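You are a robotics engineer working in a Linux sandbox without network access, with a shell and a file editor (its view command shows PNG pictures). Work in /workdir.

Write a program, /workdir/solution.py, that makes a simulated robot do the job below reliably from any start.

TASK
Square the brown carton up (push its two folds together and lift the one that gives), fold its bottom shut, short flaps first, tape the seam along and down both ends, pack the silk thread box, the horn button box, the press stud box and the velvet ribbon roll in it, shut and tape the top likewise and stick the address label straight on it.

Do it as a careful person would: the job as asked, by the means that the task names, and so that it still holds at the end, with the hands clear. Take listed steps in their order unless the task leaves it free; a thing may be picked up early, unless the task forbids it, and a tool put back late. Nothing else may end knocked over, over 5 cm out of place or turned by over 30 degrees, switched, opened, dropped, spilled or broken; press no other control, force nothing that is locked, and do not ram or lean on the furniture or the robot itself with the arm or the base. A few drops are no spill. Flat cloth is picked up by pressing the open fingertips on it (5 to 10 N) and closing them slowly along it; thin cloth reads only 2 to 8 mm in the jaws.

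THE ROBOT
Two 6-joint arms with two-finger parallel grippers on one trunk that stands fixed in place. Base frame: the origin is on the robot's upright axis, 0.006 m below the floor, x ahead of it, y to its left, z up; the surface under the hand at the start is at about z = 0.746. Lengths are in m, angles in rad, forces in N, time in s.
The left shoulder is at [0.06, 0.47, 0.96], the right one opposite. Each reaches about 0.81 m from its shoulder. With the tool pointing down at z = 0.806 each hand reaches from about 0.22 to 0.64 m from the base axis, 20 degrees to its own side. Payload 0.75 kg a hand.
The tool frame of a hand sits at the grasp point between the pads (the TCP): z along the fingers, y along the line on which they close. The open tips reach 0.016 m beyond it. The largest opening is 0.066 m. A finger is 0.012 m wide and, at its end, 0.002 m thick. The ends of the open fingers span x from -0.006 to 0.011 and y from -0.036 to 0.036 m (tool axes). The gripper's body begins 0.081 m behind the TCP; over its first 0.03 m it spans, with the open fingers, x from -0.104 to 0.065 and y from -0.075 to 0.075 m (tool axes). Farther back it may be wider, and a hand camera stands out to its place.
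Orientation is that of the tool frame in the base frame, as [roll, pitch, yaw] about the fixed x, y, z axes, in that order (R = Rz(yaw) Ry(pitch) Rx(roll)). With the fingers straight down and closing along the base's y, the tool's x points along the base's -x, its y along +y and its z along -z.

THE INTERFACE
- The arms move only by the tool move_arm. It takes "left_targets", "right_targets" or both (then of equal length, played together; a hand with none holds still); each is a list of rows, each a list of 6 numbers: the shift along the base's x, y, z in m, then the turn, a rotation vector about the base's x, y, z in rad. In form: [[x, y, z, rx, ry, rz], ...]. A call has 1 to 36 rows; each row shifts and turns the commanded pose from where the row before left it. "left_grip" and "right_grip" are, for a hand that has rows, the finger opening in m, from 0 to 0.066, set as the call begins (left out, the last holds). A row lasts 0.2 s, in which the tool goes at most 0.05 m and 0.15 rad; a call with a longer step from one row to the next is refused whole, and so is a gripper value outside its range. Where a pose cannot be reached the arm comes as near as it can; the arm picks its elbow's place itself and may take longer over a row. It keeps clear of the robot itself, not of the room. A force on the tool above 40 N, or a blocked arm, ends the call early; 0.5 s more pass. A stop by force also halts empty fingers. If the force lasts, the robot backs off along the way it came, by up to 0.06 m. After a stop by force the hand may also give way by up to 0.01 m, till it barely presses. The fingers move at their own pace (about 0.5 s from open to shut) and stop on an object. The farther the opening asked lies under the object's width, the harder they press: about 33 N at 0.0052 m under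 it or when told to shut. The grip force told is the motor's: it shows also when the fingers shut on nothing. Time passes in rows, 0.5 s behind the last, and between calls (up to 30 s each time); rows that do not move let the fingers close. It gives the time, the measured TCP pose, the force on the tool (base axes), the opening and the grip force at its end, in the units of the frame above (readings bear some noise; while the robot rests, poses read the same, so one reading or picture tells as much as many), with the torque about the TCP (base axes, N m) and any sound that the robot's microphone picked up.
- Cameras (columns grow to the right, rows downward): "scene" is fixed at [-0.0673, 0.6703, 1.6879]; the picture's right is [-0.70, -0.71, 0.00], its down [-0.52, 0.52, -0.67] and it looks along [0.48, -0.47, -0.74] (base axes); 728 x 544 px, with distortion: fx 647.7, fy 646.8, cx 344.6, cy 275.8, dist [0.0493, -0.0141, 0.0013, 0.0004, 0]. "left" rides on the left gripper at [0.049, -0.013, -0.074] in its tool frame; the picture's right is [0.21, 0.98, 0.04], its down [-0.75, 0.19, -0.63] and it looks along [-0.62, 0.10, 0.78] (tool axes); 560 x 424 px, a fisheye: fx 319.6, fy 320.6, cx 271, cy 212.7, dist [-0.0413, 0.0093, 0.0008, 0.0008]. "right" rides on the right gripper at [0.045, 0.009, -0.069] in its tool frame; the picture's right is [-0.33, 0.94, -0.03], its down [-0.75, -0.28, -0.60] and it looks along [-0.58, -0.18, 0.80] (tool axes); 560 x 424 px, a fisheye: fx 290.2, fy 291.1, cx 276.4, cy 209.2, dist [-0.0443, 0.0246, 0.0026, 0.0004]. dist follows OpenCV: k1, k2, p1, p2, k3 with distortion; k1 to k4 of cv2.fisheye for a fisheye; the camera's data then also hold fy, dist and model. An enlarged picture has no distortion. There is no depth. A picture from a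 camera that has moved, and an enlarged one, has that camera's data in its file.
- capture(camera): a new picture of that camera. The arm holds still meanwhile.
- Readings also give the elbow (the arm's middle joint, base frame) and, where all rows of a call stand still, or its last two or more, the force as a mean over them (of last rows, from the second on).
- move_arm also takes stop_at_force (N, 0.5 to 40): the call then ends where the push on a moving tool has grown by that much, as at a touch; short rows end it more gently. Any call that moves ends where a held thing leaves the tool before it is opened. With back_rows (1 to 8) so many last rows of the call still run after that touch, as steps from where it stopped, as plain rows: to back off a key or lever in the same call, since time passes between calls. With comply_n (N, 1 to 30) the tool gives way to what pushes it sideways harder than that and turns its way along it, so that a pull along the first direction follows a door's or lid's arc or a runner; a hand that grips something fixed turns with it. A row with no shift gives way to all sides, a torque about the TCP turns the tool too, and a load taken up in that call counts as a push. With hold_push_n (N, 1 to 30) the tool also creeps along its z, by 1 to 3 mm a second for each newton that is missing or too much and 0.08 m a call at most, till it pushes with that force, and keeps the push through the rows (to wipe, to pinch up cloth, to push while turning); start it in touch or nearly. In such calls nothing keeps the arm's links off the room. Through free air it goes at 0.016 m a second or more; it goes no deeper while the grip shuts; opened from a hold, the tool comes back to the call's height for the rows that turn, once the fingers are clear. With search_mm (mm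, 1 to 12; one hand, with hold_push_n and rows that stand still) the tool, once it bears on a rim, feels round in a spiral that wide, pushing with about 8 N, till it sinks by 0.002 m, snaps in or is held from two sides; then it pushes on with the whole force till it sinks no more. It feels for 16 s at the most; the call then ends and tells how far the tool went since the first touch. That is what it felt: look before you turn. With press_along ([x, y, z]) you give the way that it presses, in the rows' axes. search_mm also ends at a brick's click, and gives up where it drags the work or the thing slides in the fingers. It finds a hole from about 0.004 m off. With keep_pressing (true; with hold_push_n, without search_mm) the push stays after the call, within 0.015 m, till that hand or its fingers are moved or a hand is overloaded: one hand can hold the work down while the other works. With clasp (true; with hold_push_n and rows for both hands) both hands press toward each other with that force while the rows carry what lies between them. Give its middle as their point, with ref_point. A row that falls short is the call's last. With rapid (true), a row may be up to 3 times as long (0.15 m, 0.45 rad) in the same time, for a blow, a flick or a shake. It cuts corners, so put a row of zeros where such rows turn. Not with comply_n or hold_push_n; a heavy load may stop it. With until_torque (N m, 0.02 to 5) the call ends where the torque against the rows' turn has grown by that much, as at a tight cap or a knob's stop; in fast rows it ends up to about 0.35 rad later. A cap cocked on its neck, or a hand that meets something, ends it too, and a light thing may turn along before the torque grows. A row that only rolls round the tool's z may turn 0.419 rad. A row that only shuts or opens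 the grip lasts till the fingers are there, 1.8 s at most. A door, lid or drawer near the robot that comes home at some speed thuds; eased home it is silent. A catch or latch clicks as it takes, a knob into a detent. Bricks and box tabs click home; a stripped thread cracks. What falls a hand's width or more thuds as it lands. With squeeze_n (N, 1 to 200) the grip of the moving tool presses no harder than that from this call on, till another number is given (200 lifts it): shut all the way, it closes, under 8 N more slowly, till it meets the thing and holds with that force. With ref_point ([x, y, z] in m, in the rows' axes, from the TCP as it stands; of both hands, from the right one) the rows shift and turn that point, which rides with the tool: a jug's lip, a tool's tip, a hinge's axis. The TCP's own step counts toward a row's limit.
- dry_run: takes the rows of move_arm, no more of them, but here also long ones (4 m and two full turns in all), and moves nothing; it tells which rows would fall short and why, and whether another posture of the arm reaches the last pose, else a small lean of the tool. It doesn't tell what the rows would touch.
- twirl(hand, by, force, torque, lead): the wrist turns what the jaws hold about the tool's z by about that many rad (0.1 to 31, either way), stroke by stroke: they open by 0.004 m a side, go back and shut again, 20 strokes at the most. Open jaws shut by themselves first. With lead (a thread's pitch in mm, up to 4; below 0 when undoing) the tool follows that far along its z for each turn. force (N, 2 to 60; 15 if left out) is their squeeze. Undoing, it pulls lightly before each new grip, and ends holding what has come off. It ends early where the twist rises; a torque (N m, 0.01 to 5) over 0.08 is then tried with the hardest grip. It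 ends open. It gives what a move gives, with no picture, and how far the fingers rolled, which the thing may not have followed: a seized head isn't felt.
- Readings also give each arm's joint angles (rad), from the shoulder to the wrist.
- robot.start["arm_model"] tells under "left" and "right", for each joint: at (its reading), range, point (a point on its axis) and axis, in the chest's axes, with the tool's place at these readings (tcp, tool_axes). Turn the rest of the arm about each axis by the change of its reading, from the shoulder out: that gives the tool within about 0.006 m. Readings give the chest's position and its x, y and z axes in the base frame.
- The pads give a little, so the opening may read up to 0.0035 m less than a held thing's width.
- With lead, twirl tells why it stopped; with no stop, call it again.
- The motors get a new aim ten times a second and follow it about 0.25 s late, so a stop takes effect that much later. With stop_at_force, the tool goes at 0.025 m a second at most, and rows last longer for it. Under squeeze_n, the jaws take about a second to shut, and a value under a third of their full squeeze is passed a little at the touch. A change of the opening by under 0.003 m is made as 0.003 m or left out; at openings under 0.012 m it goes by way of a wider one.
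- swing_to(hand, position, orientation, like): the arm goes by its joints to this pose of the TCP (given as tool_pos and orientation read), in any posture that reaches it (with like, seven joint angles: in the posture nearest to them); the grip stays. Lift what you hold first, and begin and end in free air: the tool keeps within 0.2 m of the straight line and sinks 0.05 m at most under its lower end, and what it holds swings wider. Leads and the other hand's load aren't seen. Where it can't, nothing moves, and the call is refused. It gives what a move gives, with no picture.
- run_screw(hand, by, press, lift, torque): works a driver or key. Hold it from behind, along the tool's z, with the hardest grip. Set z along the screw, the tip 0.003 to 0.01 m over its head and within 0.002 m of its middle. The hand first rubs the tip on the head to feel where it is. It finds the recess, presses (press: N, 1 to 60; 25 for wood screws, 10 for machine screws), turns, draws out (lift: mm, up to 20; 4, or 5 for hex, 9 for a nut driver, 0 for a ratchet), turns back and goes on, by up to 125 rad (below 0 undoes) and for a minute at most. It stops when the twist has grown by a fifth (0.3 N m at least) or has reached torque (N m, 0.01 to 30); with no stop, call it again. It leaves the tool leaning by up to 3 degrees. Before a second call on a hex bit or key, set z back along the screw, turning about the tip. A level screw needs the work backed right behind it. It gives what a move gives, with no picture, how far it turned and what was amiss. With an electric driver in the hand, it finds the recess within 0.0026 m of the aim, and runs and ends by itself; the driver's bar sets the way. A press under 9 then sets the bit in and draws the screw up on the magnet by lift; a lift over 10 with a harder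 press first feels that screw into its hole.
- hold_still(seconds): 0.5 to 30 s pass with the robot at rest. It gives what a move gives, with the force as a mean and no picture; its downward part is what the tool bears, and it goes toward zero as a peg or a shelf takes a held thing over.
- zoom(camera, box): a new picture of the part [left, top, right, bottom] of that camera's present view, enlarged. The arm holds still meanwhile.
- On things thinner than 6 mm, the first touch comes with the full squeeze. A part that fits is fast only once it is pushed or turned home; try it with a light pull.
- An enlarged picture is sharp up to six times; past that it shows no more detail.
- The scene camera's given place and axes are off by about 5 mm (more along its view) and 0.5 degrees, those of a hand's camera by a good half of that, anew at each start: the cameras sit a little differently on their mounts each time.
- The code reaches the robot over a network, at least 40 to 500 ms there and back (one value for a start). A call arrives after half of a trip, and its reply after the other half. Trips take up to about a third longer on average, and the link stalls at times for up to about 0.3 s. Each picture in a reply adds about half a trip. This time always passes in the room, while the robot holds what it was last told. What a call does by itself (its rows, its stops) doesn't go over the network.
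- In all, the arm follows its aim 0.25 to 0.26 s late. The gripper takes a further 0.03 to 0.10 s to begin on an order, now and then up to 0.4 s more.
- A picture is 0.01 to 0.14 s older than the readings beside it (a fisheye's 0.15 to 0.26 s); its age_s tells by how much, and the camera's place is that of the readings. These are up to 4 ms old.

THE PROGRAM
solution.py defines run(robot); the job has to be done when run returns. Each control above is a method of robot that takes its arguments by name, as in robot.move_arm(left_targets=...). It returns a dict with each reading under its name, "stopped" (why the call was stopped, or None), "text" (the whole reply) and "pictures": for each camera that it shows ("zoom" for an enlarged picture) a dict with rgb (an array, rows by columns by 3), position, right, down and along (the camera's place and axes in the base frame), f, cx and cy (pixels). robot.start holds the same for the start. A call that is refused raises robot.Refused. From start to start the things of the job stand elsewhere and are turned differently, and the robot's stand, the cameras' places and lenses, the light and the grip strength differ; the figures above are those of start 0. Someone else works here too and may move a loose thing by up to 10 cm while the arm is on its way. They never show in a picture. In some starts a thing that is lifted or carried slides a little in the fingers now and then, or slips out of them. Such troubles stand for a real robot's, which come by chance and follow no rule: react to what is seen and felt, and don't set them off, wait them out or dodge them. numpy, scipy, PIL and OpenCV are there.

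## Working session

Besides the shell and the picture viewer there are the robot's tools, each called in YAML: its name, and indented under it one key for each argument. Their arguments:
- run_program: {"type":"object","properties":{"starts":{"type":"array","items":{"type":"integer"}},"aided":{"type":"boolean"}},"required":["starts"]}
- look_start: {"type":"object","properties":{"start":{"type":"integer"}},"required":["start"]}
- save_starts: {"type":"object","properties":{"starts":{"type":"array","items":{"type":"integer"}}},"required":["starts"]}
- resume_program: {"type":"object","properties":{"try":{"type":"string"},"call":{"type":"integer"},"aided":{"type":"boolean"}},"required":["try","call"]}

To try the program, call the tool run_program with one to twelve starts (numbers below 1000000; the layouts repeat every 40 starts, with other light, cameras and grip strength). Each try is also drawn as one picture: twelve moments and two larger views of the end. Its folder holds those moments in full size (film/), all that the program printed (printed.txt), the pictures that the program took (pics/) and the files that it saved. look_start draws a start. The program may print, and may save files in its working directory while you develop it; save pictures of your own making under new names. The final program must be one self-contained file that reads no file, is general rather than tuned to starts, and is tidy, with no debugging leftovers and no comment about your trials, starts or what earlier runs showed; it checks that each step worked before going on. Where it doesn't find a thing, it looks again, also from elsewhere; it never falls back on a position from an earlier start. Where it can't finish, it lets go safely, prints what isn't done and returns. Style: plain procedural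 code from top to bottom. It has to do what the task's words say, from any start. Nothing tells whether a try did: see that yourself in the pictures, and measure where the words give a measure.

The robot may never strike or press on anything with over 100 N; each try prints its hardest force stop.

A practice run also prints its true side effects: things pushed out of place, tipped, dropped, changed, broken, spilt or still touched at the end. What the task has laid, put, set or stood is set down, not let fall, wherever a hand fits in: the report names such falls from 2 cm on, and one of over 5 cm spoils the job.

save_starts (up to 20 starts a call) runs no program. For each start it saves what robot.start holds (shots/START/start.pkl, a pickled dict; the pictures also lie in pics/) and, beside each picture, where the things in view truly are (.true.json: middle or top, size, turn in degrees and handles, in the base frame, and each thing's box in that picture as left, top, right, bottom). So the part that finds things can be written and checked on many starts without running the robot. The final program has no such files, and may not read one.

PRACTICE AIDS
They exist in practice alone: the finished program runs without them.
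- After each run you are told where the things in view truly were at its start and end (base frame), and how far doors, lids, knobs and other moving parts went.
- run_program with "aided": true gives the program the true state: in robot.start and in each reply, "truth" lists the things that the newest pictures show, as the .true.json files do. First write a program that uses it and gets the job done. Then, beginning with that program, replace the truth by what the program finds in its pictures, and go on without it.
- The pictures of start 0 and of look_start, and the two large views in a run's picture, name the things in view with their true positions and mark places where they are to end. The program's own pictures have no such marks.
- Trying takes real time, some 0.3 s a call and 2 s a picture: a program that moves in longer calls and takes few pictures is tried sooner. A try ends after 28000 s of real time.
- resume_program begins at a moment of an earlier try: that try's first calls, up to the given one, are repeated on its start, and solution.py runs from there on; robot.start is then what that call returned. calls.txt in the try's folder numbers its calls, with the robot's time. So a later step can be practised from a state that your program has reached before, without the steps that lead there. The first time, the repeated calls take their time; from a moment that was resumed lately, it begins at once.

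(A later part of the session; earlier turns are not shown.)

```bash
cd /workdir && cat src/5_job.py | head -520
```

```text
# ---------------------------------------------------------------- picking and putting

def is_shut():
    """Whether the long flaps lie down. If so, all four are taken to lie flat, as the tape's edges mislead the cameras."""
    if min(S["flaps"][::2]) > 63:
        note_flaps(dict.fromkeys(range(4), 90))
    return min(S["flaps"][::2]) > 63


def see_carton():
    rest("right", "left")
    find_carton(*SIDES)


def dragging(p, m, places):
    """The poses of a hand that goes along with the carton from the first of its places through the others."""
    o, k = places[0]
    return [(c + axes @ k.T @ (p - o), axes @ k.T @ m) for c, axes in places]


def slide(spot, places):
    """Press the right hand's open fingertips on a spot of the carton, and drag it through places and,
    as it lags, a little beyond."""
    def ways():
        for tilt, roll in product((10, 25, 40, -5), (0, 180)):
            way = dragging(spot, tool(tilt, heading_of(spot - SHOULDER["right"]), roll), places)
            (p, m), by = way[-1], way[-1][0] - spot
            beyond = p + by * 0.01 / max(0.01, np.linalg.norm(by)), rot(0.3 * rotvec(m @ way[0][1].T)) @ m
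            pressed = [(np.r_[p[:2], pushing("right", p, m, -Z * 8)[0][2]], m) for p, m in (*way, beyond)]
            yield [(spot + Z * 0.03, way[0][1]), *pressed, (p + Z * 0.03, m)]

    way = choose("slide the carton", ways(), lambda way: margin("right", way, 0.066, touch=("board",), skip=CARTON))
    travel("right", way, 0.066)
    settle("right")
    move(right=way[1:], step=0.008, turn=0.04)


def tow(places):
    """Take the open carton by a flap, and drag it through places."""
    def ways():
        for i, *option in product((2, 3, 1, 0), (0, 0.04, -0.04), (0, 25, -25, 50, -50), (1, -1)):
            start, at, *_ = pinch_way(i, option, 0)
            yield [start, *dragging(*at, places)], FLAPS[i]

    way, _ = choose("drag the carton", ways(), lambda both: min(postures("right", both[0])[0], margin("right", both[0][:2], 0.036, skip=both[1:])))
    pinch({"right": way})
    move(right=way[2:], step=0.008, turn=0.04)
    release({"right": way})


def centre_carton():
    """Find the standing carton, and bring it back to the work place if it has strayed."""
    for _ in range(3):
        see_carton()
        (c, k), (goal, axes) = S["carton"], S["place"]
        if np.linalg.norm((c - goal)[:2]) < 0.03 and abs(heading_of(k[:, 0] @ axes)) < 8:
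            return
        places = [(c, k), (np.r_[goal[:2], c[2]], axes)]
        if is_shut():
            slide(c + Z * LID, places)
        else:
            tow(places)
        note_carton(*places[-1], S["flaps"], S["shear"])
    see_carton()


def nip(side):
    """Shut the jaws on a flap."""
    if grip(side, 0.0, squeeze_n=200) < 0.0008:
        raise Trouble("a flap was missed")


def grasps(name, most=90):
    """Poses in which to take one of the goods, the upright ones first; most limits their lean."""
    c, k, half = S["room"][name][0]
    turns = range(0, 360, 30) if "roll" in name else (0, 180)
    leans = sorted((abs(pitch) + 2 * abs(bank), pitch, bank) for pitch, bank in product(range(-40, 41, 10), range(-24, 25, 8)))
    for (_, pitch, bank), turn in product([lean for lean in leans if lean[0] <= most], turns):
        m = k @ spin(Z, turn) @ spin(X, bank) @ spin(Y, 180 + pitch)
        yield c + Z * (half[2] - 0.007) + m[:, 2] * (0.007 + half[1] * math.sin(abs(bank) * DEG) / 2), m


def in_jaws(name, at):
    """The block of one of the goods once the jaws have squared it to themselves."""
    c, k, half = S["room"][name][0]
    across = at[1][:, 1]
    along = unit(np.cross(across, Z))
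    return c, np.column_stack([along, across, np.cross(along, across)]), half


def from_above(p, m):
    return [(p - m[:, 2] * 0.03 + Z * 0.04, m), (p - m[:, 2] * 0.03, m), (p, m)]


def grasp_margin(side, name, at):
    way = from_above(*at)
    lifted = [(c + p - at[0], k, half) for c, k, half in S["room"].get(name, []) for p, _ in way]
    return min(margin(side, way, 0.066, touch=("board", name)), apart(lifted, blocks_but("board", "walls", "feeder", *GOODS)))


def handy(side, name, most=90):
    return any(grasp_margin(side, name, at) > 0.008 for at in grasps(name, most))


def lowered(side, spot, m):
    """The pose, with these tool axes, in which what the hand holds comes down on a spot."""
    c, k, half = S["held"][side][0]
    return spot + Z * (np.abs((m @ k)[2]) @ half) - m @ c, m


def pick(side, name):
    """Take one of the goods, looking at it again from just above."""
    for _ in range(4):
        at = choose(f"take the {name}", grasps(name), lambda at: grasp_margin(side, name, at), 0.008)
        travel(side, from_above(*at), 0.066)
        before = S["room"][name][0]
        find_good(name, side)
        c, k, half = S["room"][name][0]
        if np.linalg.norm(c - before[0]) > 0.015:
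            continue
        at = min(grasps(name), key=lambda new: np.abs(new[1] - at[1]).sum())
        go(side, *from_above(*at)[1])
        settle(side)
        go(side, *at, step=0.008)
        if abs(grip(side, 0.0, squeeze_n=12) - 2 * half[1]) < 0.008:
            hold(side, name, [in_jaws(name, at)], at)
            del S["room"][name]
            return move(**{side: from_above(*at)[1::-1]}, step=0.012)
        grip(side, 0.066)
        go(side, *from_above(*at)[0])
    raise Trouble(f"the {name} can't be gripped")


def let_go(side, name):
    """Open the jaws a little, and note that what they held now stands under them."""
    c, k, half = moved(S["held"][side], *pose(side))[0]
    hold(side)
    S["room"][name] = [(ground(c) + Z * half[2], spin(Z, heading_of(k[:, 0])), half)]
    grip(side, min(0.066, width(side) + 0.012))


def free_places(name, half, spots, tests):
    """The spots and axes where one of the goods would lie free and pass a test, those for the earlier tests first."""
    for suits, spot, turn in product(tests, spots, range(0, 180, 30)):
        room = S["room"]
        S["room"] = {**room, name: [(spot + Z * half[2], spin(Z, turn), half)]}
        fits = apart(S["room"][name], blocks_but(name, "board")) > 0.02 and suits()
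        S["room"] = room
        if fits:
            yield spot, spin(Z, turn)


def set_down(side, name, spots, *tests):
    """Put what a hand holds on the first of these spots where it passes a test."""
    _, axes, half = S["held"][side][0]
    leans = sorted(product(range(-20, 21, 10), repeat=2), key=np.linalg.norm)[:21]
    options = (lowered(side, spot, k @ spin(Z, back) @ spin(X, bank) @ spin(Y, pitch) @ axes.T)
               for spot, k in free_places(name, half, spots, tests) for (pitch, bank), back in product(leans, (0, 180)))
    p, m = choose(f"set the {name} down", options, lambda at: grasp_margin(side, name, at), 0.008)
    travel(side, [(p + Z * 0.05, m), (p, m)])
    go(side, p - Z * 0.002, step=0.01)
    let_go(side, name)
    move(**{side: from_above(p, m)[1::-1]}, step=0.015)


def board_spots(cost, step=0.02):
    """Places all over the board and on the table by its left end, the cheapest first."""
    o, b = S["board"]
    return sorted((ground(o + b @ [x, y, 0]) for x, y in product(np.arange(-0.145, 0.15, step), [*np.arange(-0.385, 0.4, step), 0.49])), key=cost)


def hand_over(side, name):
    """Bring one of the goods to where the other hand can take it; others that take up that place are moved first."""
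    def reach(good):
        return np.linalg.norm((S["room"][good][0][0] - SHOULDER["right"])[:2])

    spots = board_spots(lambda p: max(np.linalg.norm(p - SHOULDER[side]) - 0.03, np.linalg.norm(p - SHOULDER[other(side)])))[:250]
    tests = [lambda most=most: handy(other(side), name, most) and handy(side, name, most) for most in (16, 36)]
    for good in sorted(set(GOODS) & set(S["room"]) - {name}, key=reach):
        if not any(free_places(name, S["room"][name][0][2], spots, tests)) and handy("left", good):
            move_aside(good, lambda: reach(good) > 0.73, lambda: reach(good) > 0.66)
    pick(side, name)
    set_down(side, name, spots, *tests)
    rest(side)


def move_aside(name, *tests):
    """Put one of the goods where it is not in the way."""
    if not handy("left", name):
        hand_over("right", name)
    was = S["room"][name][0][0]
    pick("left", name)
    set_down("left", name, board_spots(lambda p: np.linalg.norm(p - was) + 0.8 * np.linalg.norm(p - SHOULDER["left"])), *tests)


# ---------------------------------------------------------------- squaring up

def fold_shifts(angle, front):
    """How far the left and the right fold have moved once the carton is opened to an angle
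    and its lower long wall is raised to another."""
    end, front = (angle - front) * DEG, front * DEG
    return (np.array([0, 0, 0.21 * math.sin(front)]),
            np.array([0, 0.36 - 0.21 * math.cos(front) - 0.15 * math.cos(end), 0.15 * math.sin(end) - 0.0055]))


def left_fold_way(flat, option):
    """The left hand's poses: over its fold, beside it, on the board, pushing, lifted, and leaning away."""
    o, k = flat
    x, tilt, turn, roll = option
    return [(o + k @ [x, y, z], k @ tool(lean, -90 + turn, roll)) for y, z, lean in (
        (0.04, 0.09, tilt), (0.016, 0.02, tilt), (0.016, 0, tilt), (-0.008, 0, tilt), (-0.004, 0.2, tilt),
        (0.04, 0.13, 38), (0.03, 0.05, 44))]


def left_fold_margin(flat, option, skip=()):
    return margin("left", left_fold_way(flat, option), touch=("board", "walls"), skip=skip)


def left_fold_options(tilt):
    return [(x, tilt, turn, roll) for turn, x, roll in product((0, 15, -15, 30), (-0.025, 0, -0.04, 0.025), (180, 0))]


def right_fold_ways(o, k):
    """Ways for the right hand: over its fold, on the board, and lifting."""
    for tilt, turn, x, roll in product((25, 20, 30), (0, -15, 15, -30), (-0.025, -0.04), (180, 0)):
        lifted = [Y * 0.016 + fold_shifts(*angles)[1] for angles in ((60, 10), (137, 66))]
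        yield [(o + k @ (by + [x, -0.378, 0]), k @ tool(tilt, 90 + turn, roll)) for by in (Z * 0.09, Z * 0, *lifted)]


def right_fold_margin(way):
    return margin("right", way, touch=("board",), skip=("walls", *GOODS))


def opened(o, k):
    """The middle and axes of the flat carton once it is squared up."""
    return o + k @ [0, -HALF[1], HALF[0] + CARD / 2], k @ spin(Y, -90)


def standing_ways(c, k, shear):
    """Ways for the right hand to the lying carton's upper bottom flap, and with it to over the work place."""
    goal, goal_axes = S["place"]
    turn = rotvec(goal_axes @ k.T)
    p = c + k @ [HALF[0] * math.cos(shear * DEG), 0, HINGE[0] + FLAP - 0.02]
    for pitch, yaw, sign in product((9, 18), (0, 15, 30, -15), (1, -1)):
        z = k @ spin(X, yaw) @ spin(Y, pitch) @ -Z
        m = frame(z, sign * np.cross(z, Z))
        way = [(p - z * 0.045, m), (p, m)]
        for part in np.linspace(0, 1, 10):
            turned = rot(turn * part)
            middle = c + (goal - goal_axes[:, 1] * 0.03 - c) * part
            middle[2] = S["board"][0][2] + np.abs(turned @ k)[2] @ tube_block(c, k)[2] + 0.03
            way.append((middle + turned @ (p - c), turned @ frame(z * [1, 1, 0], m[:, 0])))
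        over, m = way[-1]
        yield way + [(over + goal_axes[:, 1] * 0.03 + Z * 0.005, spin(goal_axes[:, 1], -12) @ m)]


def standing_margin(way):
    return margin("right", way, 0.04, skip=("walls",))


def flat_place():
    """Where the flat carton lies, if it can be squared up there; else the nearest place where it can with some to spare.
    Also gives the left hand's tilt: the more it tilts, the higher it meets the fold and the harder it has to push."""
    def suits(*flat):
        return (apart([block(*flat, (-126, -362, 0), (126, 0, 150))], STAND + S["room"]["feeder"] + S["room"]["gun"]) > 0.015
                and any(left_fold_margin(flat, option, GOODS) > 0.008 for option in left_fold_options(tilt))
                and any(right_fold_margin(way) > 0.005 for way in right_fold_ways(*flat))
                and any(standing_margin(way) > 0.003 for way in standing_ways(*opened(*flat), 0)))

    o, b = S["board"]
    places = [(o + b @ [x, y, 0], b @ spin(Z, turn)) for x, y, turn in
              product(np.arange(-0.12, 0.05, 0.015), np.arange(0.12, 0.35, 0.015), (0, 8, -8, 16))]
    places.sort(key=lambda at: np.linalg.norm(at[0] - S["flat"][0]) + 0.1 * np.linalg.norm(at[1] - S["flat"][1]))
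    for tilt in (23, 26, 30):
        if suits(*S["flat"]):
            return S["flat"], tilt
        for p, k in places:
            if all(suits(p + k @ by * 0.012, k) for by in (X - Y, Y, -X, 0 * X)):
                return (p, k), tilt
    raise Trouble("there is no place to square the carton up")


def flat_way(goal):
    """Places of the flat carton on its way to a goal. It passes the feeder on the near side."""
    (o, k), x = S["flat"], S["board"][1][:, 0]
    return [(o, k), (o + x * min((goal[0] - o) @ x, 0), goal[1]), goal]


def make_room(goal, tilt):
    """Move goods that are in the way of the flat carton, of the left hand at its fold, or of the work place."""
    def in_way(option):
        return [name for name in GOODS if left_fold_margin(goal, option, set(GOODS) - {name}) < 0.006]

    def off_way(name, gap=0.035):
        return apart(S["room"][name], [tube_block(*S["place"])]) > gap and apart(S["room"][name], [flat_block(*at) for at in way]) > 0.012

    way = flat_way(goal) if goal is not S["flat"] else []
    option = min((option for option in left_fold_options(tilt) if left_fold_margin(goal, option, GOODS) > 0.008), key=lambda option: len(in_way(option)))
    hand = arm_blocks("left", posture("left", *left_fold_way(goal, option)[2]), 0)
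    for name in GOODS:
        if name in in_way(option) or not off_way(name):
            move_aside(name, lambda: off_way(name, 0.06) and apart(S["room"][name], hand) > 0.02
                       and left_fold_margin(goal, option, set(S["room"]) - {name}) > 0.008)


def square_up(tilt):
    """Push the two folds together, lift the right one and crease the walls beyond square."""
    o, k = flat = S["flat"]
    y = k[:, 1]
    option = choose("reach the left fold", left_fold_options(tilt), lambda option: left_fold_margin(flat, option), 0.01)
    ways = {"left": left_fold_way(flat, option),
            "right": choose("reach the right fold", right_fold_ways(o, k), right_fold_margin, 0.01)}
    (left, left_axes), (right, right_axes), away = ways["left"][2], ways["right"][1], ways["left"][-1]
    for side in SIDES:
        travel(side, ways[side], 0.0)
    find_flat()
    if np.linalg.norm(S["flat"][0] - o) > 0.008 or np.linalg.norm(aim("right")[0] - right) > 0.1:
        raise Trouble("the flat carton has been moved")
    move([(left + Z * 0.02, left_axes)], [(right + Z * 0.02, right_axes)])
    move([(left - Z * 0.005, left_axes)], [(right - Z * 0.001, right_axes)], step=0.004)
    left[2], right[2] = pose("left")[0][2] - 0.003, pose("right")[0][2] + 0.002
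    move([(left, left_axes)], [(right, right_axes)])
    line = unit((left - right) * [1, 1, 0])
    lean = rotvec(away[1] @ left_axes.T)

    def span():
        return np.linalg.norm(pose("left")[0] - pose("right")[0])

    def level(side, p, m, force):
        return np.r_[pushing(side, p, m, force)[0][:2], p[2]], m

    def push(*stages, step=0.006):
        """Go through stages of opening angle, angle of the lower wall, force, shift to the left and lean of the left hand."""
        fine = [stage for a, b in zip(stages, stages[1:]) for stage in np.linspace(a, b, 7)[1:]]
        move([level("left", left + y * (by - 0.012) + k @ fold_shifts(a, front)[0], rot(lean * part) @ left_axes, -line * min(force, 7))
              for a, front, force, by, part in fine],
             [level("right", right + y * (by + 0.012) + k @ fold_shifts(a, front)[1], right_axes, line * force)
              for a, front, force, by, _ in fine], step=step)

    push((2, 0, 0, 0, 0), (2, 0, 14, 0, 0), step=0.004)
    right += y * np.clip((pose("right")[0] - right) @ y - 0.012, -0.005, 0.012)
    for force in (23, 28, 33):
        push((2, 0, 16, 0, 0), (2, 0, force, 0, 0), step=0.004)
        flat_span = span()
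        push((2, 0, force, 0, 0), (6, 0, force, 0, 0), (14, 0, 16, 0, 0), (30, 0, 8, 0, 0))
        if span() < flat_span - 0.007:
            break
        push((30, 0, 8, 0, 0), (14, 0, 13, 0, 0), (2, 0, 14, 0, 0))
    else:
        push((2, 0, 14, 0, 0), (2, 0, -6, 0, 0))
        raise Trouble("neither fold gives")
    push((30, 0, 8, 0, 0), (66, 14, 4, 0, 0))
    push((66, 14, 4, 0, 0), (100, 36, 4, 0, 0), (137, 66, 4, 0, 0), step=0.012)
    wait(10)
    push((137, 66, 4, 0, 0), (126, 54, 4, 0.036, 0), (114, 38, 3, 0.026, 0.7), (104, 14, 2, 0, 1), step=0.012)
    go("left", *away, step=0.005)
    shift("right", -y * 0.04, step=0.005)
    move([(away[0] + Z * 0.06 + y * 0.02, away[1])], [(aim("right")[0] + Z * 0.05 - y * 0.03, right_axes)])
    S["room"]["walls"] = [tube_block(*opened(o, k))]


def work_place():
    """Where the carton is to stand: on the board, clear of gun and feeder, and handy for both arms."""
    o, b = S["board"]
    for spot in board_spots(lambda p: np.linalg.norm((p[:2] - [0.39, -0.175]) * [1.2, 1]), 0.01):
        c = spot + Z * (HINGE[0] + FLAP)
        ray = c - SHOULDER["right"]
        k = spin(Z, heading_of(ray) + np.interp(np.linalg.norm(ray[:2]), [0.4, 0.45, 0.48], [0, -7, -11]))
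        if ((c - o) @ b)[0] > -0.1 and apart([tube_block(c, k)], S["room"]["gun"] + S["room"]["feeder"] + S["room"]["label"]) > 0.075:
            return c, k
    raise Trouble("there is no place for the carton")


def stand_up(c, k, shear):
    """Take the lying carton by its upper bottom flap and stand it on its top flaps at the work place.
    A short drag over the board at the end pulls it square."""
    S["room"]["walls"] = [tube_block(c, k)]
    way = choose("stand the carton up", standing_ways(c, k, shear), standing_margin)
    travel("right", way, 0.04)
    settle("right")
    go("right", *way[1], step=0.01)
    nip("right")
    hold("right", "carton")
    move(right=way[2:-1], step=0.012)
    settle("right")
    hold("right")
    note_carton(*S["place"], [0] * 4)
    shift("right", -Z * 0.04, step=0.006)
    shift("right", S["place"][1][:, 1] * 0.03, step=0.005)
    grip("right", 0.036)
    go("right", *way[-1])


# ---------------------------------------------------------------- flaps

def sweep(i, goal):
    return np.linspace(S["flaps"][i] + (-22 if goal > 0 else 38), goal, 9)


def push_way(i, option, goal, reach):
    """The poses in which a fingertip comes down beside a flap and pushes it in to an angle."""
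    c, k = S["carton"]
    offset, m = option
    points = []
    for angle in sweep(i, goal):
        hinge, axes = flap_frame(c, k, i, angle)
        points.append(hinge + axes @ [math.copysign(0.005, goal), 0, np.interp(abs(angle), [20, 80], [0.06, reach])] + offset)
    return [(p, m) for p in (np.r_[points[0][:2], c[2] + LID + FLAP + 0.025], *points)]


def push_margin(side, i, option, goal, reach, **options):
    flap = [[flap_block(*S["carton"], i, sorted((a, goal, S["flaps"][i]))[1])] for a in (S["flaps"][i], *sweep(i, goal))]
    return margin(side, push_way(i, option, goal, reach), near=flap, skip=FLAPS[i:i + 1], **options)


def slanting(headings, offset=(0, 0)):
    k = S["carton"][1]
    return [(k[:, :2] @ offset, k @ tool(tilt, heading, roll)) for tilt, heading, roll in
            product((35, 45, 25, 55, 65, 15, 75), headings, (0, 180, 90, -90))]


def upright():
    k = S["carton"][1]
    return [(k[:, 0] * across, k @ spin(Y, pitch) @ spin(X, bank) @ frame(-Z, sign * X)) for bank, pitch, across, sign in
            product((0, 10, -10, 20), (10, -10, 20, -20, 0), (-0.03, -0.015, -0.045, 0, 0.02, 0.035), (1, -1))]


def way_back(way):
    return way[-2:3:-2] + way[:1]


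def push_flap(side, i, options, goal, reach):
    """Push a flap to an angle while the other hand holds the carton, and stay there. Gives the way back."""
    option = choose(f"push the {FLAPS[i]}", options, lambda option: push_margin(
        side, i, option, goal, reach, touch=() if i % 2 else CARTON, beside=resting(other(side))))
    way = push_way(i, option, goal, reach)
    travel(side, way, 0.0)
    move(**{side: way[1:]}, step=0.012)
    return way_back(way)


def bend_short_flaps(goal):
    """Push both short flaps at once, so that the carton stays where it is."""
    index = {"left": 1, "right": 3}

    def way(side, option):
        return push_way(index[side], option, goal, 0.045)

    plan = choose_pair("bend the short flaps", {"left": slanting((-90, -110, -70, -130, -50)), "right": slanting((90, 70, 110, 50))}, way,
                       lambda side, option: push_margin(side, index[side], option, goal, 0.045, touch=CARTON if goal > 0 else ()))
    ways = {side: way(side, plan[side]) for side in SIDES}
    for side in SIDES[::-1]:
        travel(side, ways[side], 0.0)
    move(**{side: ways[side][1:2] for side in SIDES})
    move(**{side: ways[side][2:] for side in SIDES})
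    wait(6)
    move(**{side: way_back(ways[side]) for side in SIDES})
    note_flaps({i: 0.53 * goal for i in index.values()})


def pinch_way(i, option, goal):
    """The poses in which a hand comes to a flap's edge, takes it by its faces and turns it to an angle."""
    along, pitch, sign = option
    poses = []
    for angle in np.linspace(S["flaps"][i], goal, 9):
        hinge, axes = flap_frame(*S["carton"], i, angle)
        z = axes @ spin(X, -pitch) @ -Z
        poses.append((hinge + axes @ [0, along, FLAP - 0.024], frame(z, sign * np.cross(z, axes[:, 0]))))
    return [drawn_back(*poses[0]), *poses]


def drawn_back(p, m):
    return p - m[:, 2] * 0.06, m


def pinch(ways):
    """Take flaps by their faces, at the start of these ways."""
    for side in sorted(ways, reverse=True):
        travel(side, ways[side], 0.036)
    settle(*ways)
    move(**{side: way[1:2] for side, way in ways.items()}, step=0.012)
    for side in ways:
        nip(side)


def release(ways):
    """Let go of flaps at the end of these ways."""
    move(**{side: way[-1:] for side, way in ways.items()}, turn=0.07)
    for side in ways:
        grip(side, 0.02)
    move(**{side: [drawn_back(*way[-1])] for side, way in ways.items()}, step=0.015)


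def brace():
    """Crease the left flap inward on its own. It then keeps the open tube from shearing flat under a push."""
    options = product((60, 56, 52, 48, 44), product((0, 0.02, -0.02, 0.035, -0.035), (0, 10, -10, 20, -20), (1, -1)))
    goal, option = choose("crease the left flap", options, lambda both: margin(
        "right", pinch_way(1, both[1], both[0]), 0.02, skip=FLAPS[1:2]), 0.004)
    way = pinch_way(1, option, goal)
    pinch({"right": way})
    move(right=way[2:], turn=0.07)
    wait(10)
    release({"right": pinch_way(1, option, 0.55 * goal)})
    note_flaps({1: 0.5 * goal})


def hold_seam():
    """Bring the far flap down beside the near one, and pin both with the open left hand."""
    c, k = S["carton"]
    hold_down(([(c + k @ [x, y, LID + z], k @ tool(tilt, -90 + turn, roll)) for x, z in ((0.032, 0.08), (0.028, 0.045), (0.008, 0.025), (0, 0))]
               for y, turn, tilt, roll in product((0.08, 0.09), (0, 12, -12, 24, -24), (35, 45, 55, 25), (0, 180))),
              0.066, resting("right"), 16)


def fold_shut():
    """Fold the short flaps in, then the long ones over them, and leave the left hand pressing on the seam.
    A long flap jams on short ones that stand up, so one of those is creased far in and the other held down
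    till the first long flap lies over both."""
```

```bash
cd /workdir && sed -n 520,1101p src/5_job.py
```

```text
    till the first long flap lies over both."""
    option = choose("fold the far flap", product((0.083,), (70, 60, 80, 50), (1, -1)),
                    lambda option: margin("left", pinch_way(0, option, 60), 0.02, skip=FLAPS[:2], touch=("walls",)), 0.01)
    pinch({"left": pinch_way(0, option, 60)})
    if min(S["flaps"][1::2]) < 80 or S["flaps"][0] < 25:
        back = push_flap("right", 1, upright(), 145, 0.038)
        wait(10)
        move(right=back)
        note_flaps({1: 82})
        back = push_flap("right", 3, slanting((90, 70, 110, 50), (-0.02, 0)), 105, 0.05)
        move(left=pinch_way(0, option, 60)[2:], turn=0.07)
        wait(5)
        move(left=pinch_way(0, option, 34)[-1:], turn=0.07)
        move(right=back)
    move(left=pinch_way(0, option, 34)[-1:], turn=0.07)
    note_flaps({0: 33, 1: 86, 3: 86})
    back = push_flap("right", 2, slanting((70, 45, 90, 20), (0, 0.045)), 105, 0.045)
    note_carton(S["carton"][0] + (pose("left")[0] - aim("left")[0]) * [1, 1, 0], S["carton"][1], [33, 90, 90, 90])
    release({"left": pinch_way(0, option, 34)})
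    hold_seam()
    move(right=back[-1:])
    note_flaps({0: 90})


# ---------------------------------------------------------------- taping

def hold_down(ways, opening, beside, force):
    """Pin the carton with the left hand, by the first of these ways that is clear of the blocks beside."""
    way = choose("hold the carton down", ways, lambda way: margin("left", way, opening, touch=CARTON, beside=beside))
    travel("left", way, opening)
    settle("left")
    move(left=way[1:], step=0.008)
    pin("left", *way[-1], force)


def gun_way(gun, turn):
    """The poses in which the right hand comes down on the gun's handle. They keep the wrist from going straight."""
    g, k = gun
    return [(g + k @ HANDLE + Z * up, k @ spin(Z, turn) @ spin(X, turn / 2 + bank) @ GUN_GRASP)
            for up, bank in ((0.11, 8), (0.08, 8), (0.05, 6), (0.025, 3), (0, 0))]


def best_gun_way(gun):
    """The room that the bare hand has on its best way to the gun at a place, and that way."""
    held, S["held"]["right"] = S["held"]["right"], []
    ways = [(min(0.008, margin("right", way, 0.05, touch=("board",), skip=("gun",))), way)
            for way in (gun_way(gun, turn) for turn in (0, 3, 6, 9, 12))]
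    S["held"]["right"] = held
    return max(ways, key=lambda both: both[0])


def gun_place(g, k):
    """The nearest place to this one where the gun lies free, and can be taken and laid down."""
    shifts = sorted(product(np.arange(-0.03, 0.1, 0.015), np.arange(-0.075, 0.05, 0.015), (0, 0.01, 0.02)), key=np.linalg.norm)
    o, b = S["board"]
    places = ((g + k @ [x, y, 0], k @ spin(Z, 800 * turn)) for x, y, turn in shifts)
    return choose("lay the tape gun down", (place for place in places if np.all(np.abs((place[0] - o) @ b)[:2] < BOARD - 0.02)),
                  lambda place: min(best_gun_way(place)[0], apart(gun_blocks(*place), blocks_but("board", "gun"))), 0.008)


def gun_near(place, far, degrees):
    g, k = S["gun"]
    return np.linalg.norm(g - place[0]) < far and abs(heading_of(k[:, 0] @ place[1])) < degrees


def gun_stayed():
    """Look at the gun, and tell whether it lies where it was thought to."""
    before = S["gun"]
    find_gun()
    return gun_near(before, 0.015, 10)


def grip_handle():
    if not 0.017 < grip("right", 0.0, squeeze_n=200) < 0.027:
        raise Trouble("the tape gun's handle was missed")


def drag_gun(goal):
    """Take the gun's handle from above, and drag the gun to another place."""
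    def ways():
        g, k = S["gun"]
        short = heading_of(goal[1][:, 0] @ k)
        for turn, tilt, roll in product((short, short - math.copysign(360, short)), (0, -12, 12, -24), (180, 0)):
            places = [(g + (goal[0] - g) * min(1, 1.5 * part), k @ spin(Z, turn * part ** 1.5)) for part in np.linspace(0, 1, 13)]
            way = dragging(g + k @ (HANDLE + [-0.025, 0, 0.004]), k @ tool(tilt, 0, roll), places)
            yield [(way[0][0] + Z * 0.09, way[0][1]), *way, (way[-1][0] + Z * 0.09, way[-1][1])], places

    def best_way():
        return choose("drag the tape gun", ways(), lambda both: min(
            margin("right", both[0], 0.05, touch=("board",), skip=("gun",)),
            apart([b for place in both[1][2:] for b in gun_blocks(*place)], STAND + blocks_but("board", "gun"))), 0.008)[0]

    for _ in range(3):
        travel("right", best_way(), 0.05)
        if gun_stayed():
            break
    way = best_way()
    travel("right", way)
    settle("right")
    go("right", *way[1], step=0.012)
    grip_handle()
    move(right=way[2:-1], step=0.008, turn=0.06)
    grip("right", 0.05)
    note_lying_gun(*goal)
    go("right", *way[-1])
    find_gun()


def raising_way(at, lift):
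    """The poses in which the gun is tipped up on its nose, lifted and swung round. Held level, it would swivel in the jaws."""
    (g, k), (p, m) = S["gun"], at
    nose = g + k @ (ROLLER * [1, 1, 0] + X * ROLLER_RADIUS)
    handy = SHOULDER["right"] + unit((p - SHOULDER["right"]) * [1, 1, 0]) * 0.37
    way = []
    for part in np.linspace(0, 1, 7)[1:]:
        tip = spin(k[:, 1], 45 * part)
        way.append((np.r_[(p + (handy - p) * part)[:2], (nose + tip @ (p - nose))[2] + 0.01], spin(Z, 24 * part) @ tip @ m))
    p, m = way[-1]
    return way + [(p + Z * lift, spin(Z, turn) @ m) for turn in np.linspace(0, 130, 7)]


def take_gun():
    """Take the tape gun by its handle, after dragging it to where the hand has room for that."""
    for _ in range(4):
        if best_gun_way(S["gun"])[0] < 0.002 or not gun_near(S["home"], 0.15, 35):
            drag_gun(gun_place(*S["home"]))
        travel("right", best_gun_way(S["gun"])[1], 0.05)
        if gun_stayed() and best_gun_way(S["gun"])[0] > -0.001:
            break
    else:
        raise Trouble("the tape gun doesn't come within reach")
    way = best_gun_way(S["gun"])[1]
    move(right=way[1:3])
    settle("right")
    move(right=way[3:], step=0.008)
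    grip_handle()
    note_gun(*gun_in_jaws(np.zeros(6)))
    move(right=choose("raise the tape gun", (raising_way(way[-1], lift) for lift in (0.05, 0.1, 0.15, 0.2)),
                      lambda raising: margin("right", raising[6:], 0.022, beside=resting("left"))), step=0.012)


def put_gun_back(aside):
    """Lay the gun down about this far to the right of its first place."""
    g, k = S["home"]
    place = gun_place(g - k[:, 1] * aside, k)
    way = best_gun_way(place)[1]
    travel("right", way)
    move(right=way[1:4])
    settle("right")
    move(right=way[4:], step=0.006)
    grip("right", 0.05)
    hold("right")
    note_lying_gun(*place)
    move(right=way[3::-1])


def roller_at(along, up, lean):
    """The hand's pose for the roller's middle at a place over the seam (mm), the handle trailing by lean."""
    c, k = S["carton"]
    offset, gun = S["roller"]
    m = k @ spin(X, lean) @ np.column_stack([-Z, -Y, -X]) @ gun.T
    return c + k @ [0, along / 1000, LID + up / 1000] - m @ offset, m


def taping_way(lean):
    stops = [(-160, -30, 0), (-95, -35, 0), (-95, -8, 0), (-125, 30, 0), *((y, 1, 0) for y in range(-100, -20, 10)), (60, 1, -20),
             (130, 26, lean + 10), (138, 15, lean), (95, -50, lean), (100, -50, -25), (145, -50, -25), (145, 50, -25)]
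    return [roller_at(*stop) for stop in stops]


def roll_on(*stops, step=0.006):
    """Lead the roller through stops; tells what was heard."""
    move(right=[roller_at(*stop) for stop in stops], step=step, turn=0.06)
    return str(S["reply"].get("heard") or "")


def roll_wall(end, first, last, lean):
    """Press the roller on an end wall till the tape is heard to take, and roll it on to another height.
    The gun gives way backward and downward, so the aim lies inside the wall and higher. Gives where it ends."""
    def pressed(depth, up):
        return end - math.copysign(1, end) * depth, up + depth * (0.1 - 0.0055 * lean), lean

    roll_on(pressed(-14, first), step=0.01)
    settle("right")
    for depth in range(8, 45, 4):
        if "rip" in roll_on(pressed(depth, first)):
            along = pressed(depth + (9 if last > first else 4), 0)[0]
            roll_on(pressed(depth + 4, first), (along, (3 * first + last) / 4, lean), (along, last, lean))
            return along
    raise Trouble("the tape doesn't take")


def tape():
    """Lay one strip up the right end, along the seam and down the left end, while the left hand holds the carton."""
    c, k = S["carton"]
    top = c + Z * LID
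    end = (HALF[1] + CARD / 2 + ROLLER_RADIUS) * 1000
    travel("right", taping_way(-45))
    find_roller()
    lean = choose("tape the seam", (-62, -58, -55, -52, -48), lambda lean: margin("right", taping_way(lean)[-6:], 0.022, skip=CARTON), 0.008, -0.005)
    swept = [b for stop in ((-30, 12, 0), (20, 12, -10), (60, 12, -20), (110, 12, -30), (end, -40, lean))
             for q in postures("right", [roller_at(*stop)])[1] for b in arm_blocks("right", q, 0.022)]
    roll_wall(-end, -36, -8, 0)
    roll_on((-end - 4, -4, 0), (-end - 4, 32, 0), (-94, 32, 0), step=0.01)
    roll_on((-94, 1, 0))
    roll_on((-30, 1, 0))
    unpin("left")
    hold_down(([(top + k @ [sign * 0.058, y, z], k @ tool(tilt, -90 - sign * turn, roll)) for z in (0.03, 0)]
               for y, sign, tilt, turn, roll in
               product((0.045, 0.07, 0.085), (1, -1), (40, 50, 60, 70), (45, 35, 60, 25), (180, 0, 90, -90, 135, -135))), 0.0, swept, 16)
    roll_on((20, 1, -10), (60, 1, -20))
    roll_on((112, 2, -30))
    roll_on((end + 10, 26, lean + 10), (end + 18, 15, lean), step=0.01)
    along = roll_wall(end, -14, -54, lean)
    for lean in (-35, -25, -18):
        if "snap" in roll_on((along, -54, lean)):
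            break
    roll_on((end + 25, -54, lean), step=0.01)
    roll_on((end + 25, 50, lean), (0, 70, -10), (-end, 70, 0), step=0.02)
    unpin("left")


# ---------------------------------------------------------------- turning over and packing

def turning_way(option):
    """The right hand's poses to pinch the lower near flap, to roll the carton over and to let it down."""
    yaw, tilt = option
    c, k = S["carton"]
    floor = S["board"][0][2]
    middle, _, half = closed_block(c, k)
    spot = np.array([-HALF[0], 0.022 - HALF[1], -0.102])
    p, m = c + k @ spot, k @ tool(tilt, 90, 0)
    pinching = [(p - k[:, 1] * 0.05 + Z * 0.03, m), (p - k[:, 1] * 0.045, m), (p, m)]
    lowering = []
    for part in np.linspace(1, 0, 7):
        level = spin(Z, yaw * part) @ S["place"][1]
        edge = np.r_[S["place"][0][:2], floor - 0.005] + level[:, 1] * (HALF[1] - 0.012)
        lowering.append((edge + level @ spin(X, (tilt - 90) * part) @ (spot * [-1, 1, -1] + [0, -HALF[1], LID]),
                         level @ tool(45 + 45 * part, 90, 180)))
    goal = lowering[0][0] - lowering[0][1] @ m.T @ (p - middle)
    rolling = []
    for part in np.linspace(0, 1, 13):
        heading = np.interp(part, [0, 1], [heading_of(m[:, 2]), heading_of(lowering[0][1][:, 2])])
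        turned = tool(min(90, tilt + 60 * part), heading, 180 * part)
        centre = middle + (goal - middle) * part
        centre[2] = floor + np.abs((turned @ m.T @ k)[2]) @ half + 0.04
        rolling.append((centre + turned @ m.T @ (p - middle), turned))
    return pinching, rolling, lowering


def lifted_off(p, m):
    return p + Z * 0.06, tool(30, heading_of(m[:, 2]), 180)


def turning_margin(option):
    pinching, rolling, lowering = turning_way(option)
    bare = margin("right", [*pinching, *rolling, *lowering, lifted_off(*lowering[-1])], 0.02, skip=CARTON)
    hold("right", "carton", [closed_block(*S["carton"])], pinching[-1])
    laden = margin("right", rolling, skip=CARTON)
    hold("right")
    return min(bare, laden)


def turn_over():
    """Pinch the right end of the lower near flap while the left hand holds the carton, roll the carton over
    onto its left edge, and let it swivel down in the pinch."""
    c, k = S["carton"]
    option = choose("turn the carton over", product((-15, -30, 0, -45), (55, 50, 45)), turning_margin, 0.008)
    pinching, rolling, lowering = turning_way(option)
    travel("right", pinching + rolling + lowering, 0.036)
    hold_down(([(c + k @ [-0.055, y, LID + z], m) for z in (0.03, 0)] for y, (_, m) in
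               product((0.03, 0.06, 0.08), slanting((-90, -110, -70, -130)))), 0.0, resting("right"), 7)
    go("right", *pinching[1])
    settle("right")
    go("right", *pushing("right", *pinching[2], k[:, 1] * 5), step=0.008)
    if np.linalg.norm(pose("right")[0] - pinching[2][0]) > 0.012:
        go("right", *pinching[1], step=0.008)
        raise Trouble("the lower flap doesn't give way")
    nip("right")
    go("right", *pinching[2])
    unpin("left")
    rest("left")
    hold("right", "carton")
    move(right=rolling + lowering[:1], step=0.015)
    hold("right")
    move(right=lowering, step=0.008)
    grip("right", 0.02)
    go("right", *lifted_off(*lowering[-1]), step=0.015)
    note_carton(np.r_[S["place"][0][:2], S["board"][0][2] + LID], S["place"][1], [0, 0, 0, 10])


def open_up():
    """Crease all four flaps outward, so that a hand will fit inside."""
    index = {"left": 0, "right": 2}

    def way(side, option, part=1.0):
        return pinch_way(index[side], option[1:], option[0] * part)

    centre_carton()
    if max(S["flaps"][::2]) > -15:
        options = {"left": product((-65, -58, -50), (0.03, 0.05, 0.01, -0.01), (40, 30, 50, 20), (1, -1)),
                   "right": product((-65, -58), (0, -0.03, 0.03), (-30, -40, -50, -15), (1, -1))}
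        plan = choose_pair("open the long flaps", options, way,
                           lambda side, option: margin(side, way(side, option), 0.02, skip=[FLAPS[index[side]]]), 0.036, 0.008)
        ways = {side: way(side, plan[side]) for side in SIDES}
        pinch(ways)
        move(**{side: ways[side][2:] for side in SIDES}, turn=0.07)
        wait(6)
        release({side: way(side, plan[side], 0.55) for side in SIDES})
        note_flaps({index[side]: plan[side][0] / 2 for side in SIDES})
        centre_carton()
    if max(S["flaps"][1::2]) > -15:
        bend_short_flaps(-55)
        centre_carton()
    if max(S["flaps"]) > -10:
        raise Trouble("the top flaps don't stay open")


def fetch(name):
    """Get one of the goods into the right hand."""
    find_goods()
    if not handy("right", name, 26) and (handy("left", name) or not handy("right", name)):
        hand_over("left", name)
    pick("right", name)


def pack(name, across, along):
    """Set one of the goods down in a quarter of the carton, the hand leaning toward the middle."""
    rest("right")
    find_carton("right")
    fetch(name)
    c, k = S["carton"]

    def way(option):
        y, m = option
        p, m = lowered("right", c + k @ [across * 0.035, along * y, 2 * CARD - LID], m)
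        return [(p - k[:, 1] * along * back + Z * up, m) for back, up in ((0.015, 0.19), (0.015, 0.09), (0.005, 0.05), (0, 0.015), (0, 0))]

    options = [(y, k @ spin(Y, -across * bank) @ spin(X, along * pitch) @ spin(Z, turn) @ S["held"]["right"][0][1].T)
               for y, pitch, bank, turn in product((0.044, 0.04), (10, 5, 15, 0, 20, -8, -16), (15, 12, 18, 21), (90, -90))]
    poses = way(choose(f"pack the {name}", options,
                       lambda option: margin("right", way(option), width("right") + 0.008, touch=("board",)), 0.01, -0.004))
    travel("right", poses)
    move(right=poses[1:3], step=0.02)
    settle("right")
    move(right=poses[3:], step=0.008)
    let_go("right", name)
    del S["room"][name]
    S["packed"].append(name)
    move(right=poses[3::-1], step=0.015)


# ---------------------------------------------------------------- the label

def peeling_way(tilt, turn, roll):
    """The left hand's poses to the label's free end, and up with it."""
    o, b = S["label"]
    p, m = o - b[:, 0] * 0.043, b @ spin(Y, tilt) @ tool(90, turn, roll)
    return [(p - m[:, 2] * 0.04 + Z * 0.05, m), (p - m[:, 2] * 0.035, m), (p, m), (p + Z * 0.04 - b[:, 0] * 0.012, m), (p + Z * 0.11, m)]


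def laying_ways(turn, roll):
    """Ways for the left hand to lay the label along the seam, and to slip off it."""
    c, k = S["carton"]
    for tilt in (35, 42, 50, 28):
        m = k @ spin(Z, -90) @ spin(Y, tilt) @ tool(90, turn, roll)
        yield [(c + k @ [0, y, LID + z], m) for y, z in ((0.055, 0.11), (0.055, 0.06), (0.055, 0.016), (0.1, 0.022), (0.13, 0.07))]


def laying_margin(way):
    return margin("left", way, 0.012, touch=CARTON)


def peel_label():
    """Peel the label off its feeder with the left hand."""
    def room(option):
        return min(margin("left", peeling_way(*option), 0.024, touch=("label", "feeder")), max(map(laying_margin, laying_ways(*option[1:]))))

    centre_carton()
    note_flaps(dict.fromkeys(range(4), 90))
    watch("left", S["label"][0], 0.3)
    find_label()
    option = choose("take the label", ((tilt, turn, roll) for turn, tilt, roll in product((0, -15, 15, -30), (20, 28, 36), (90, -90))), room)
    way = peeling_way(*option)
    travel("left", way, 0.024)
    go("left", *way[1])
    settle("left")
    go("left", *way[2], step=0.006)
    grip("left", 0.0, squeeze_n=200)
    move(left=way[3:], step=0.005)
    S["room"]["label"], S["label grip"] = [], option[1:]
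    hold("left", "label", [block(way[-1][0], S["label"][1] @ spin(Y, option[0] + 15), (0, -38, -10), (105, 38, 10))])


def stick_label():
    """Lay the label along the seam with the left hand, and press it on with the right."""
    c, k = S["carton"]

    def dab(y, m):
        return [(c + k @ [0, y, LID + z], m) for z in (0.04, -0.01, 0.04)]

    way = choose("lay the label on", laying_ways(*S["label grip"]), laying_margin)
    travel("left", way)
    settle("left")
    move(left=way[1:3], step=0.006)
    hold("left")
    m = choose("press the label on", (k @ tool(*v) for v in product((20, 30, 10), (90, 60, 120, 30), (0, 180, 90, -90))),
               lambda m: margin("right", dab(-0.01, m)[:2], touch=CARTON, beside=resting("left")))
    travel("right", dab(-0.01, m), 0.0)
    pin("right", c + k @ [0, -0.01, LID], m, 8)
    grip("left", 0.012)
    move(left=way[3:], step=0.005)
    rest("left")
    unpin("right")
    for y in (0.015, 0.04, 0.06, -0.035):
        move(right=dab(y, m), step=0.01)
    see_carton()


# ---------------------------------------------------------------- the steps
# Each step begins with a look, so that it can be tried again, and ends with a check.

def prepare():
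    for side in SIDES:
        take_up(side)
    survey()


def take_stock():
    o, b = S["board"]
    S["gun"], S["label"] = (o + b @ [0, -0.32, 0], b @ spin(Z, 10)), (o + b @ [0.08, 0.3, 0.075], b)
    watch("left", o + b @ [0, 0.3, 0], 0.33, tilts=(0, 10, 20))
    watch("right", S["gun"][0], 0.33, tilts=(0, 10, 20))
    find_gun()
    find_label()
    find_goods()
    S["home"], S["place"] = S["gun"], work_place()


def erect():
    find_flat()
    find_goods()
    for _ in range(4):
        goal, tilt = flat_place()
        make_room(goal, tilt)
        if goal is S["flat"]:
            break
        slide(flat_block(*S["flat"])[0] + Z * 0.006, flat_way(goal))
        rest("right")
        find_flat()
    square_up(tilt)
    rest("left", "right")
    if abs(find_lying()[2]) > 35:
        raise Trouble("the carton has sprung back")


def stand():
    if "carton" not in S:
        rest("left", "right")
        stand_up(*find_lying())


def stiffen():
    centre_carton()
    brace()


def seal(aside):
    """Fold the upper flaps shut and tape them."""
    centre_carton()
    if is_shut():
        hold_seam()
    else:
        if min(S["flaps"][1::2]) < 45:
            bend_short_flaps(105)
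            centre_carton()
            if min(S["flaps"][1::2]) < 35:
                raise Trouble("the short flaps don't stay in")
        fold_shut()
    rest("right")
    find_carton("right")
    if pose("left")[0][2] > S["carton"][0][2] + LID + 0.012 or not is_shut():
        raise Trouble("the flaps don't lie flat")
    take_gun()
    tape()
    put_gun_back(aside)
    see_carton()
    found = np.nan
    for turn in (0, 60, 80):
        watch("right", S["carton"][0], 0.38, turn)
        found = np.fmax(found, seen_tape(look(*SIDES, at=S["carton"][0])))
        if not np.isnan(found).any():
            break
    if np.nanmin(found) < 0.1:
        raise Trouble("the tape has a gap")


def upend():
    centre_carton()
    note_flaps(dict.fromkeys(range(4), 90))
    turn_over()


def tidy_gun():
    watch("right", S["gun"][0], 0.33)
    find_gun()
    if not gun_near(S["home"], 0.03, 18):
        drag_gun(S["home"])
    if not gun_near(S["home"], 0.03, 18):
        raise Trouble("the tape gun is out of its place")


STEPS = [("finding the board", prepare), ("finding the things", take_stock), ("squaring the carton up", erect),
         ("standing it up", stand), ("creasing the first flap", stiffen),
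         ("shutting and taping the bottom", seal, 0.07), ("turning the carton over", upend), ("opening the top", open_up),
         *((f"packing the {name}", pack, name, *place) for name, place in zip(GOODS, ((1, 1), (-1, 1), (-1, -1), (1, -1)))),
         ("shutting and taping the top", seal, 0.0), ("putting the tape gun in its place", tidy_gun),
         ("peeling the label off", peel_label), ("sticking it on", stick_label)]


def draw_back(side):
    """Take a hand a little away from whatever it is near."""
    p, m = aim(side)
    ways = [[(p + by * part, m) for part in (0.3, 0.6, 1)] for by in (
        Z * up - m[:, 2] * back for up, back in ((0, 0), (0.03, 0.06), (0.07, 0.03), (0.1, 0), (0, 0.08), (0.18, 0)))]
    move(**{side: choose("draw back", ways, lambda way: margin(side, way[-1:], width(side)), least=-0.9)}, step=0.012)


def free_hand(side):
    """Put down what a hand holds, or note where it has dropped that, and take the hand clear. The label stays in it."""
    wait(1)
    load, gripping = S["load"][side], width(side) > 0.0008 and S["reply"][side + "_grasp_force"] > 4
    if side in S["pinned"]:
        unpin(side)
    if load in ("gun", *GOODS) and gripping:
        draw_back(side)
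        if load == "gun":
            return put_gun_back(0.0)
        return set_down(side, load, board_spots(lambda p: np.linalg.norm(p - aim(side)[0])), lambda: True)
    if load in GOODS:
        let_go(side, load)
    elif load == "gun":
        c, k, _ = moved(S["held"][side], *pose(side))[0]
        note_lying_gun(ground(c), spin(Z, heading_of(k[:, 0])))
    elif load == "carton" and gripping:
        shift(side, -Z * 0.04, step=0.006)
    if load != "label":
        hold(side)
        if gripping:
            grip(side, min(0.066, width(side) + 0.016))
    draw_back(side)


def succeeds(step, *args):
    try:
        step(*args)
        return True
    except (Trouble, S["robot"].Refused) as trouble:
        print("Trouble:", trouble)
        return False


def attempt(step, *args):
    """Try a step a few times; after each failure the hands put down what they hold."""
    for _ in range(4):
        if succeeds(step, *args):
            return True
        if not all([any(succeeds(free_hand, side) for _ in range(4)) for side in SIDES[::-1]]):
            break
    return False


def run(robot):
    S.clear()
    S.update(robot=robot, reply=robot.start, room={}, load=dict.fromkeys(SIDES), held={side: [] for side in SIDES}, packed=[], pinned={})
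    note_errors(np.zeros(42))
    for side in SIDES:
        reset_aim(side)
    for i, (_, *step) in enumerate(STEPS):
        if not attempt(*step):
            print("Not done:", ", ".join(what for what, *_ in STEPS[i:]))
            return
```

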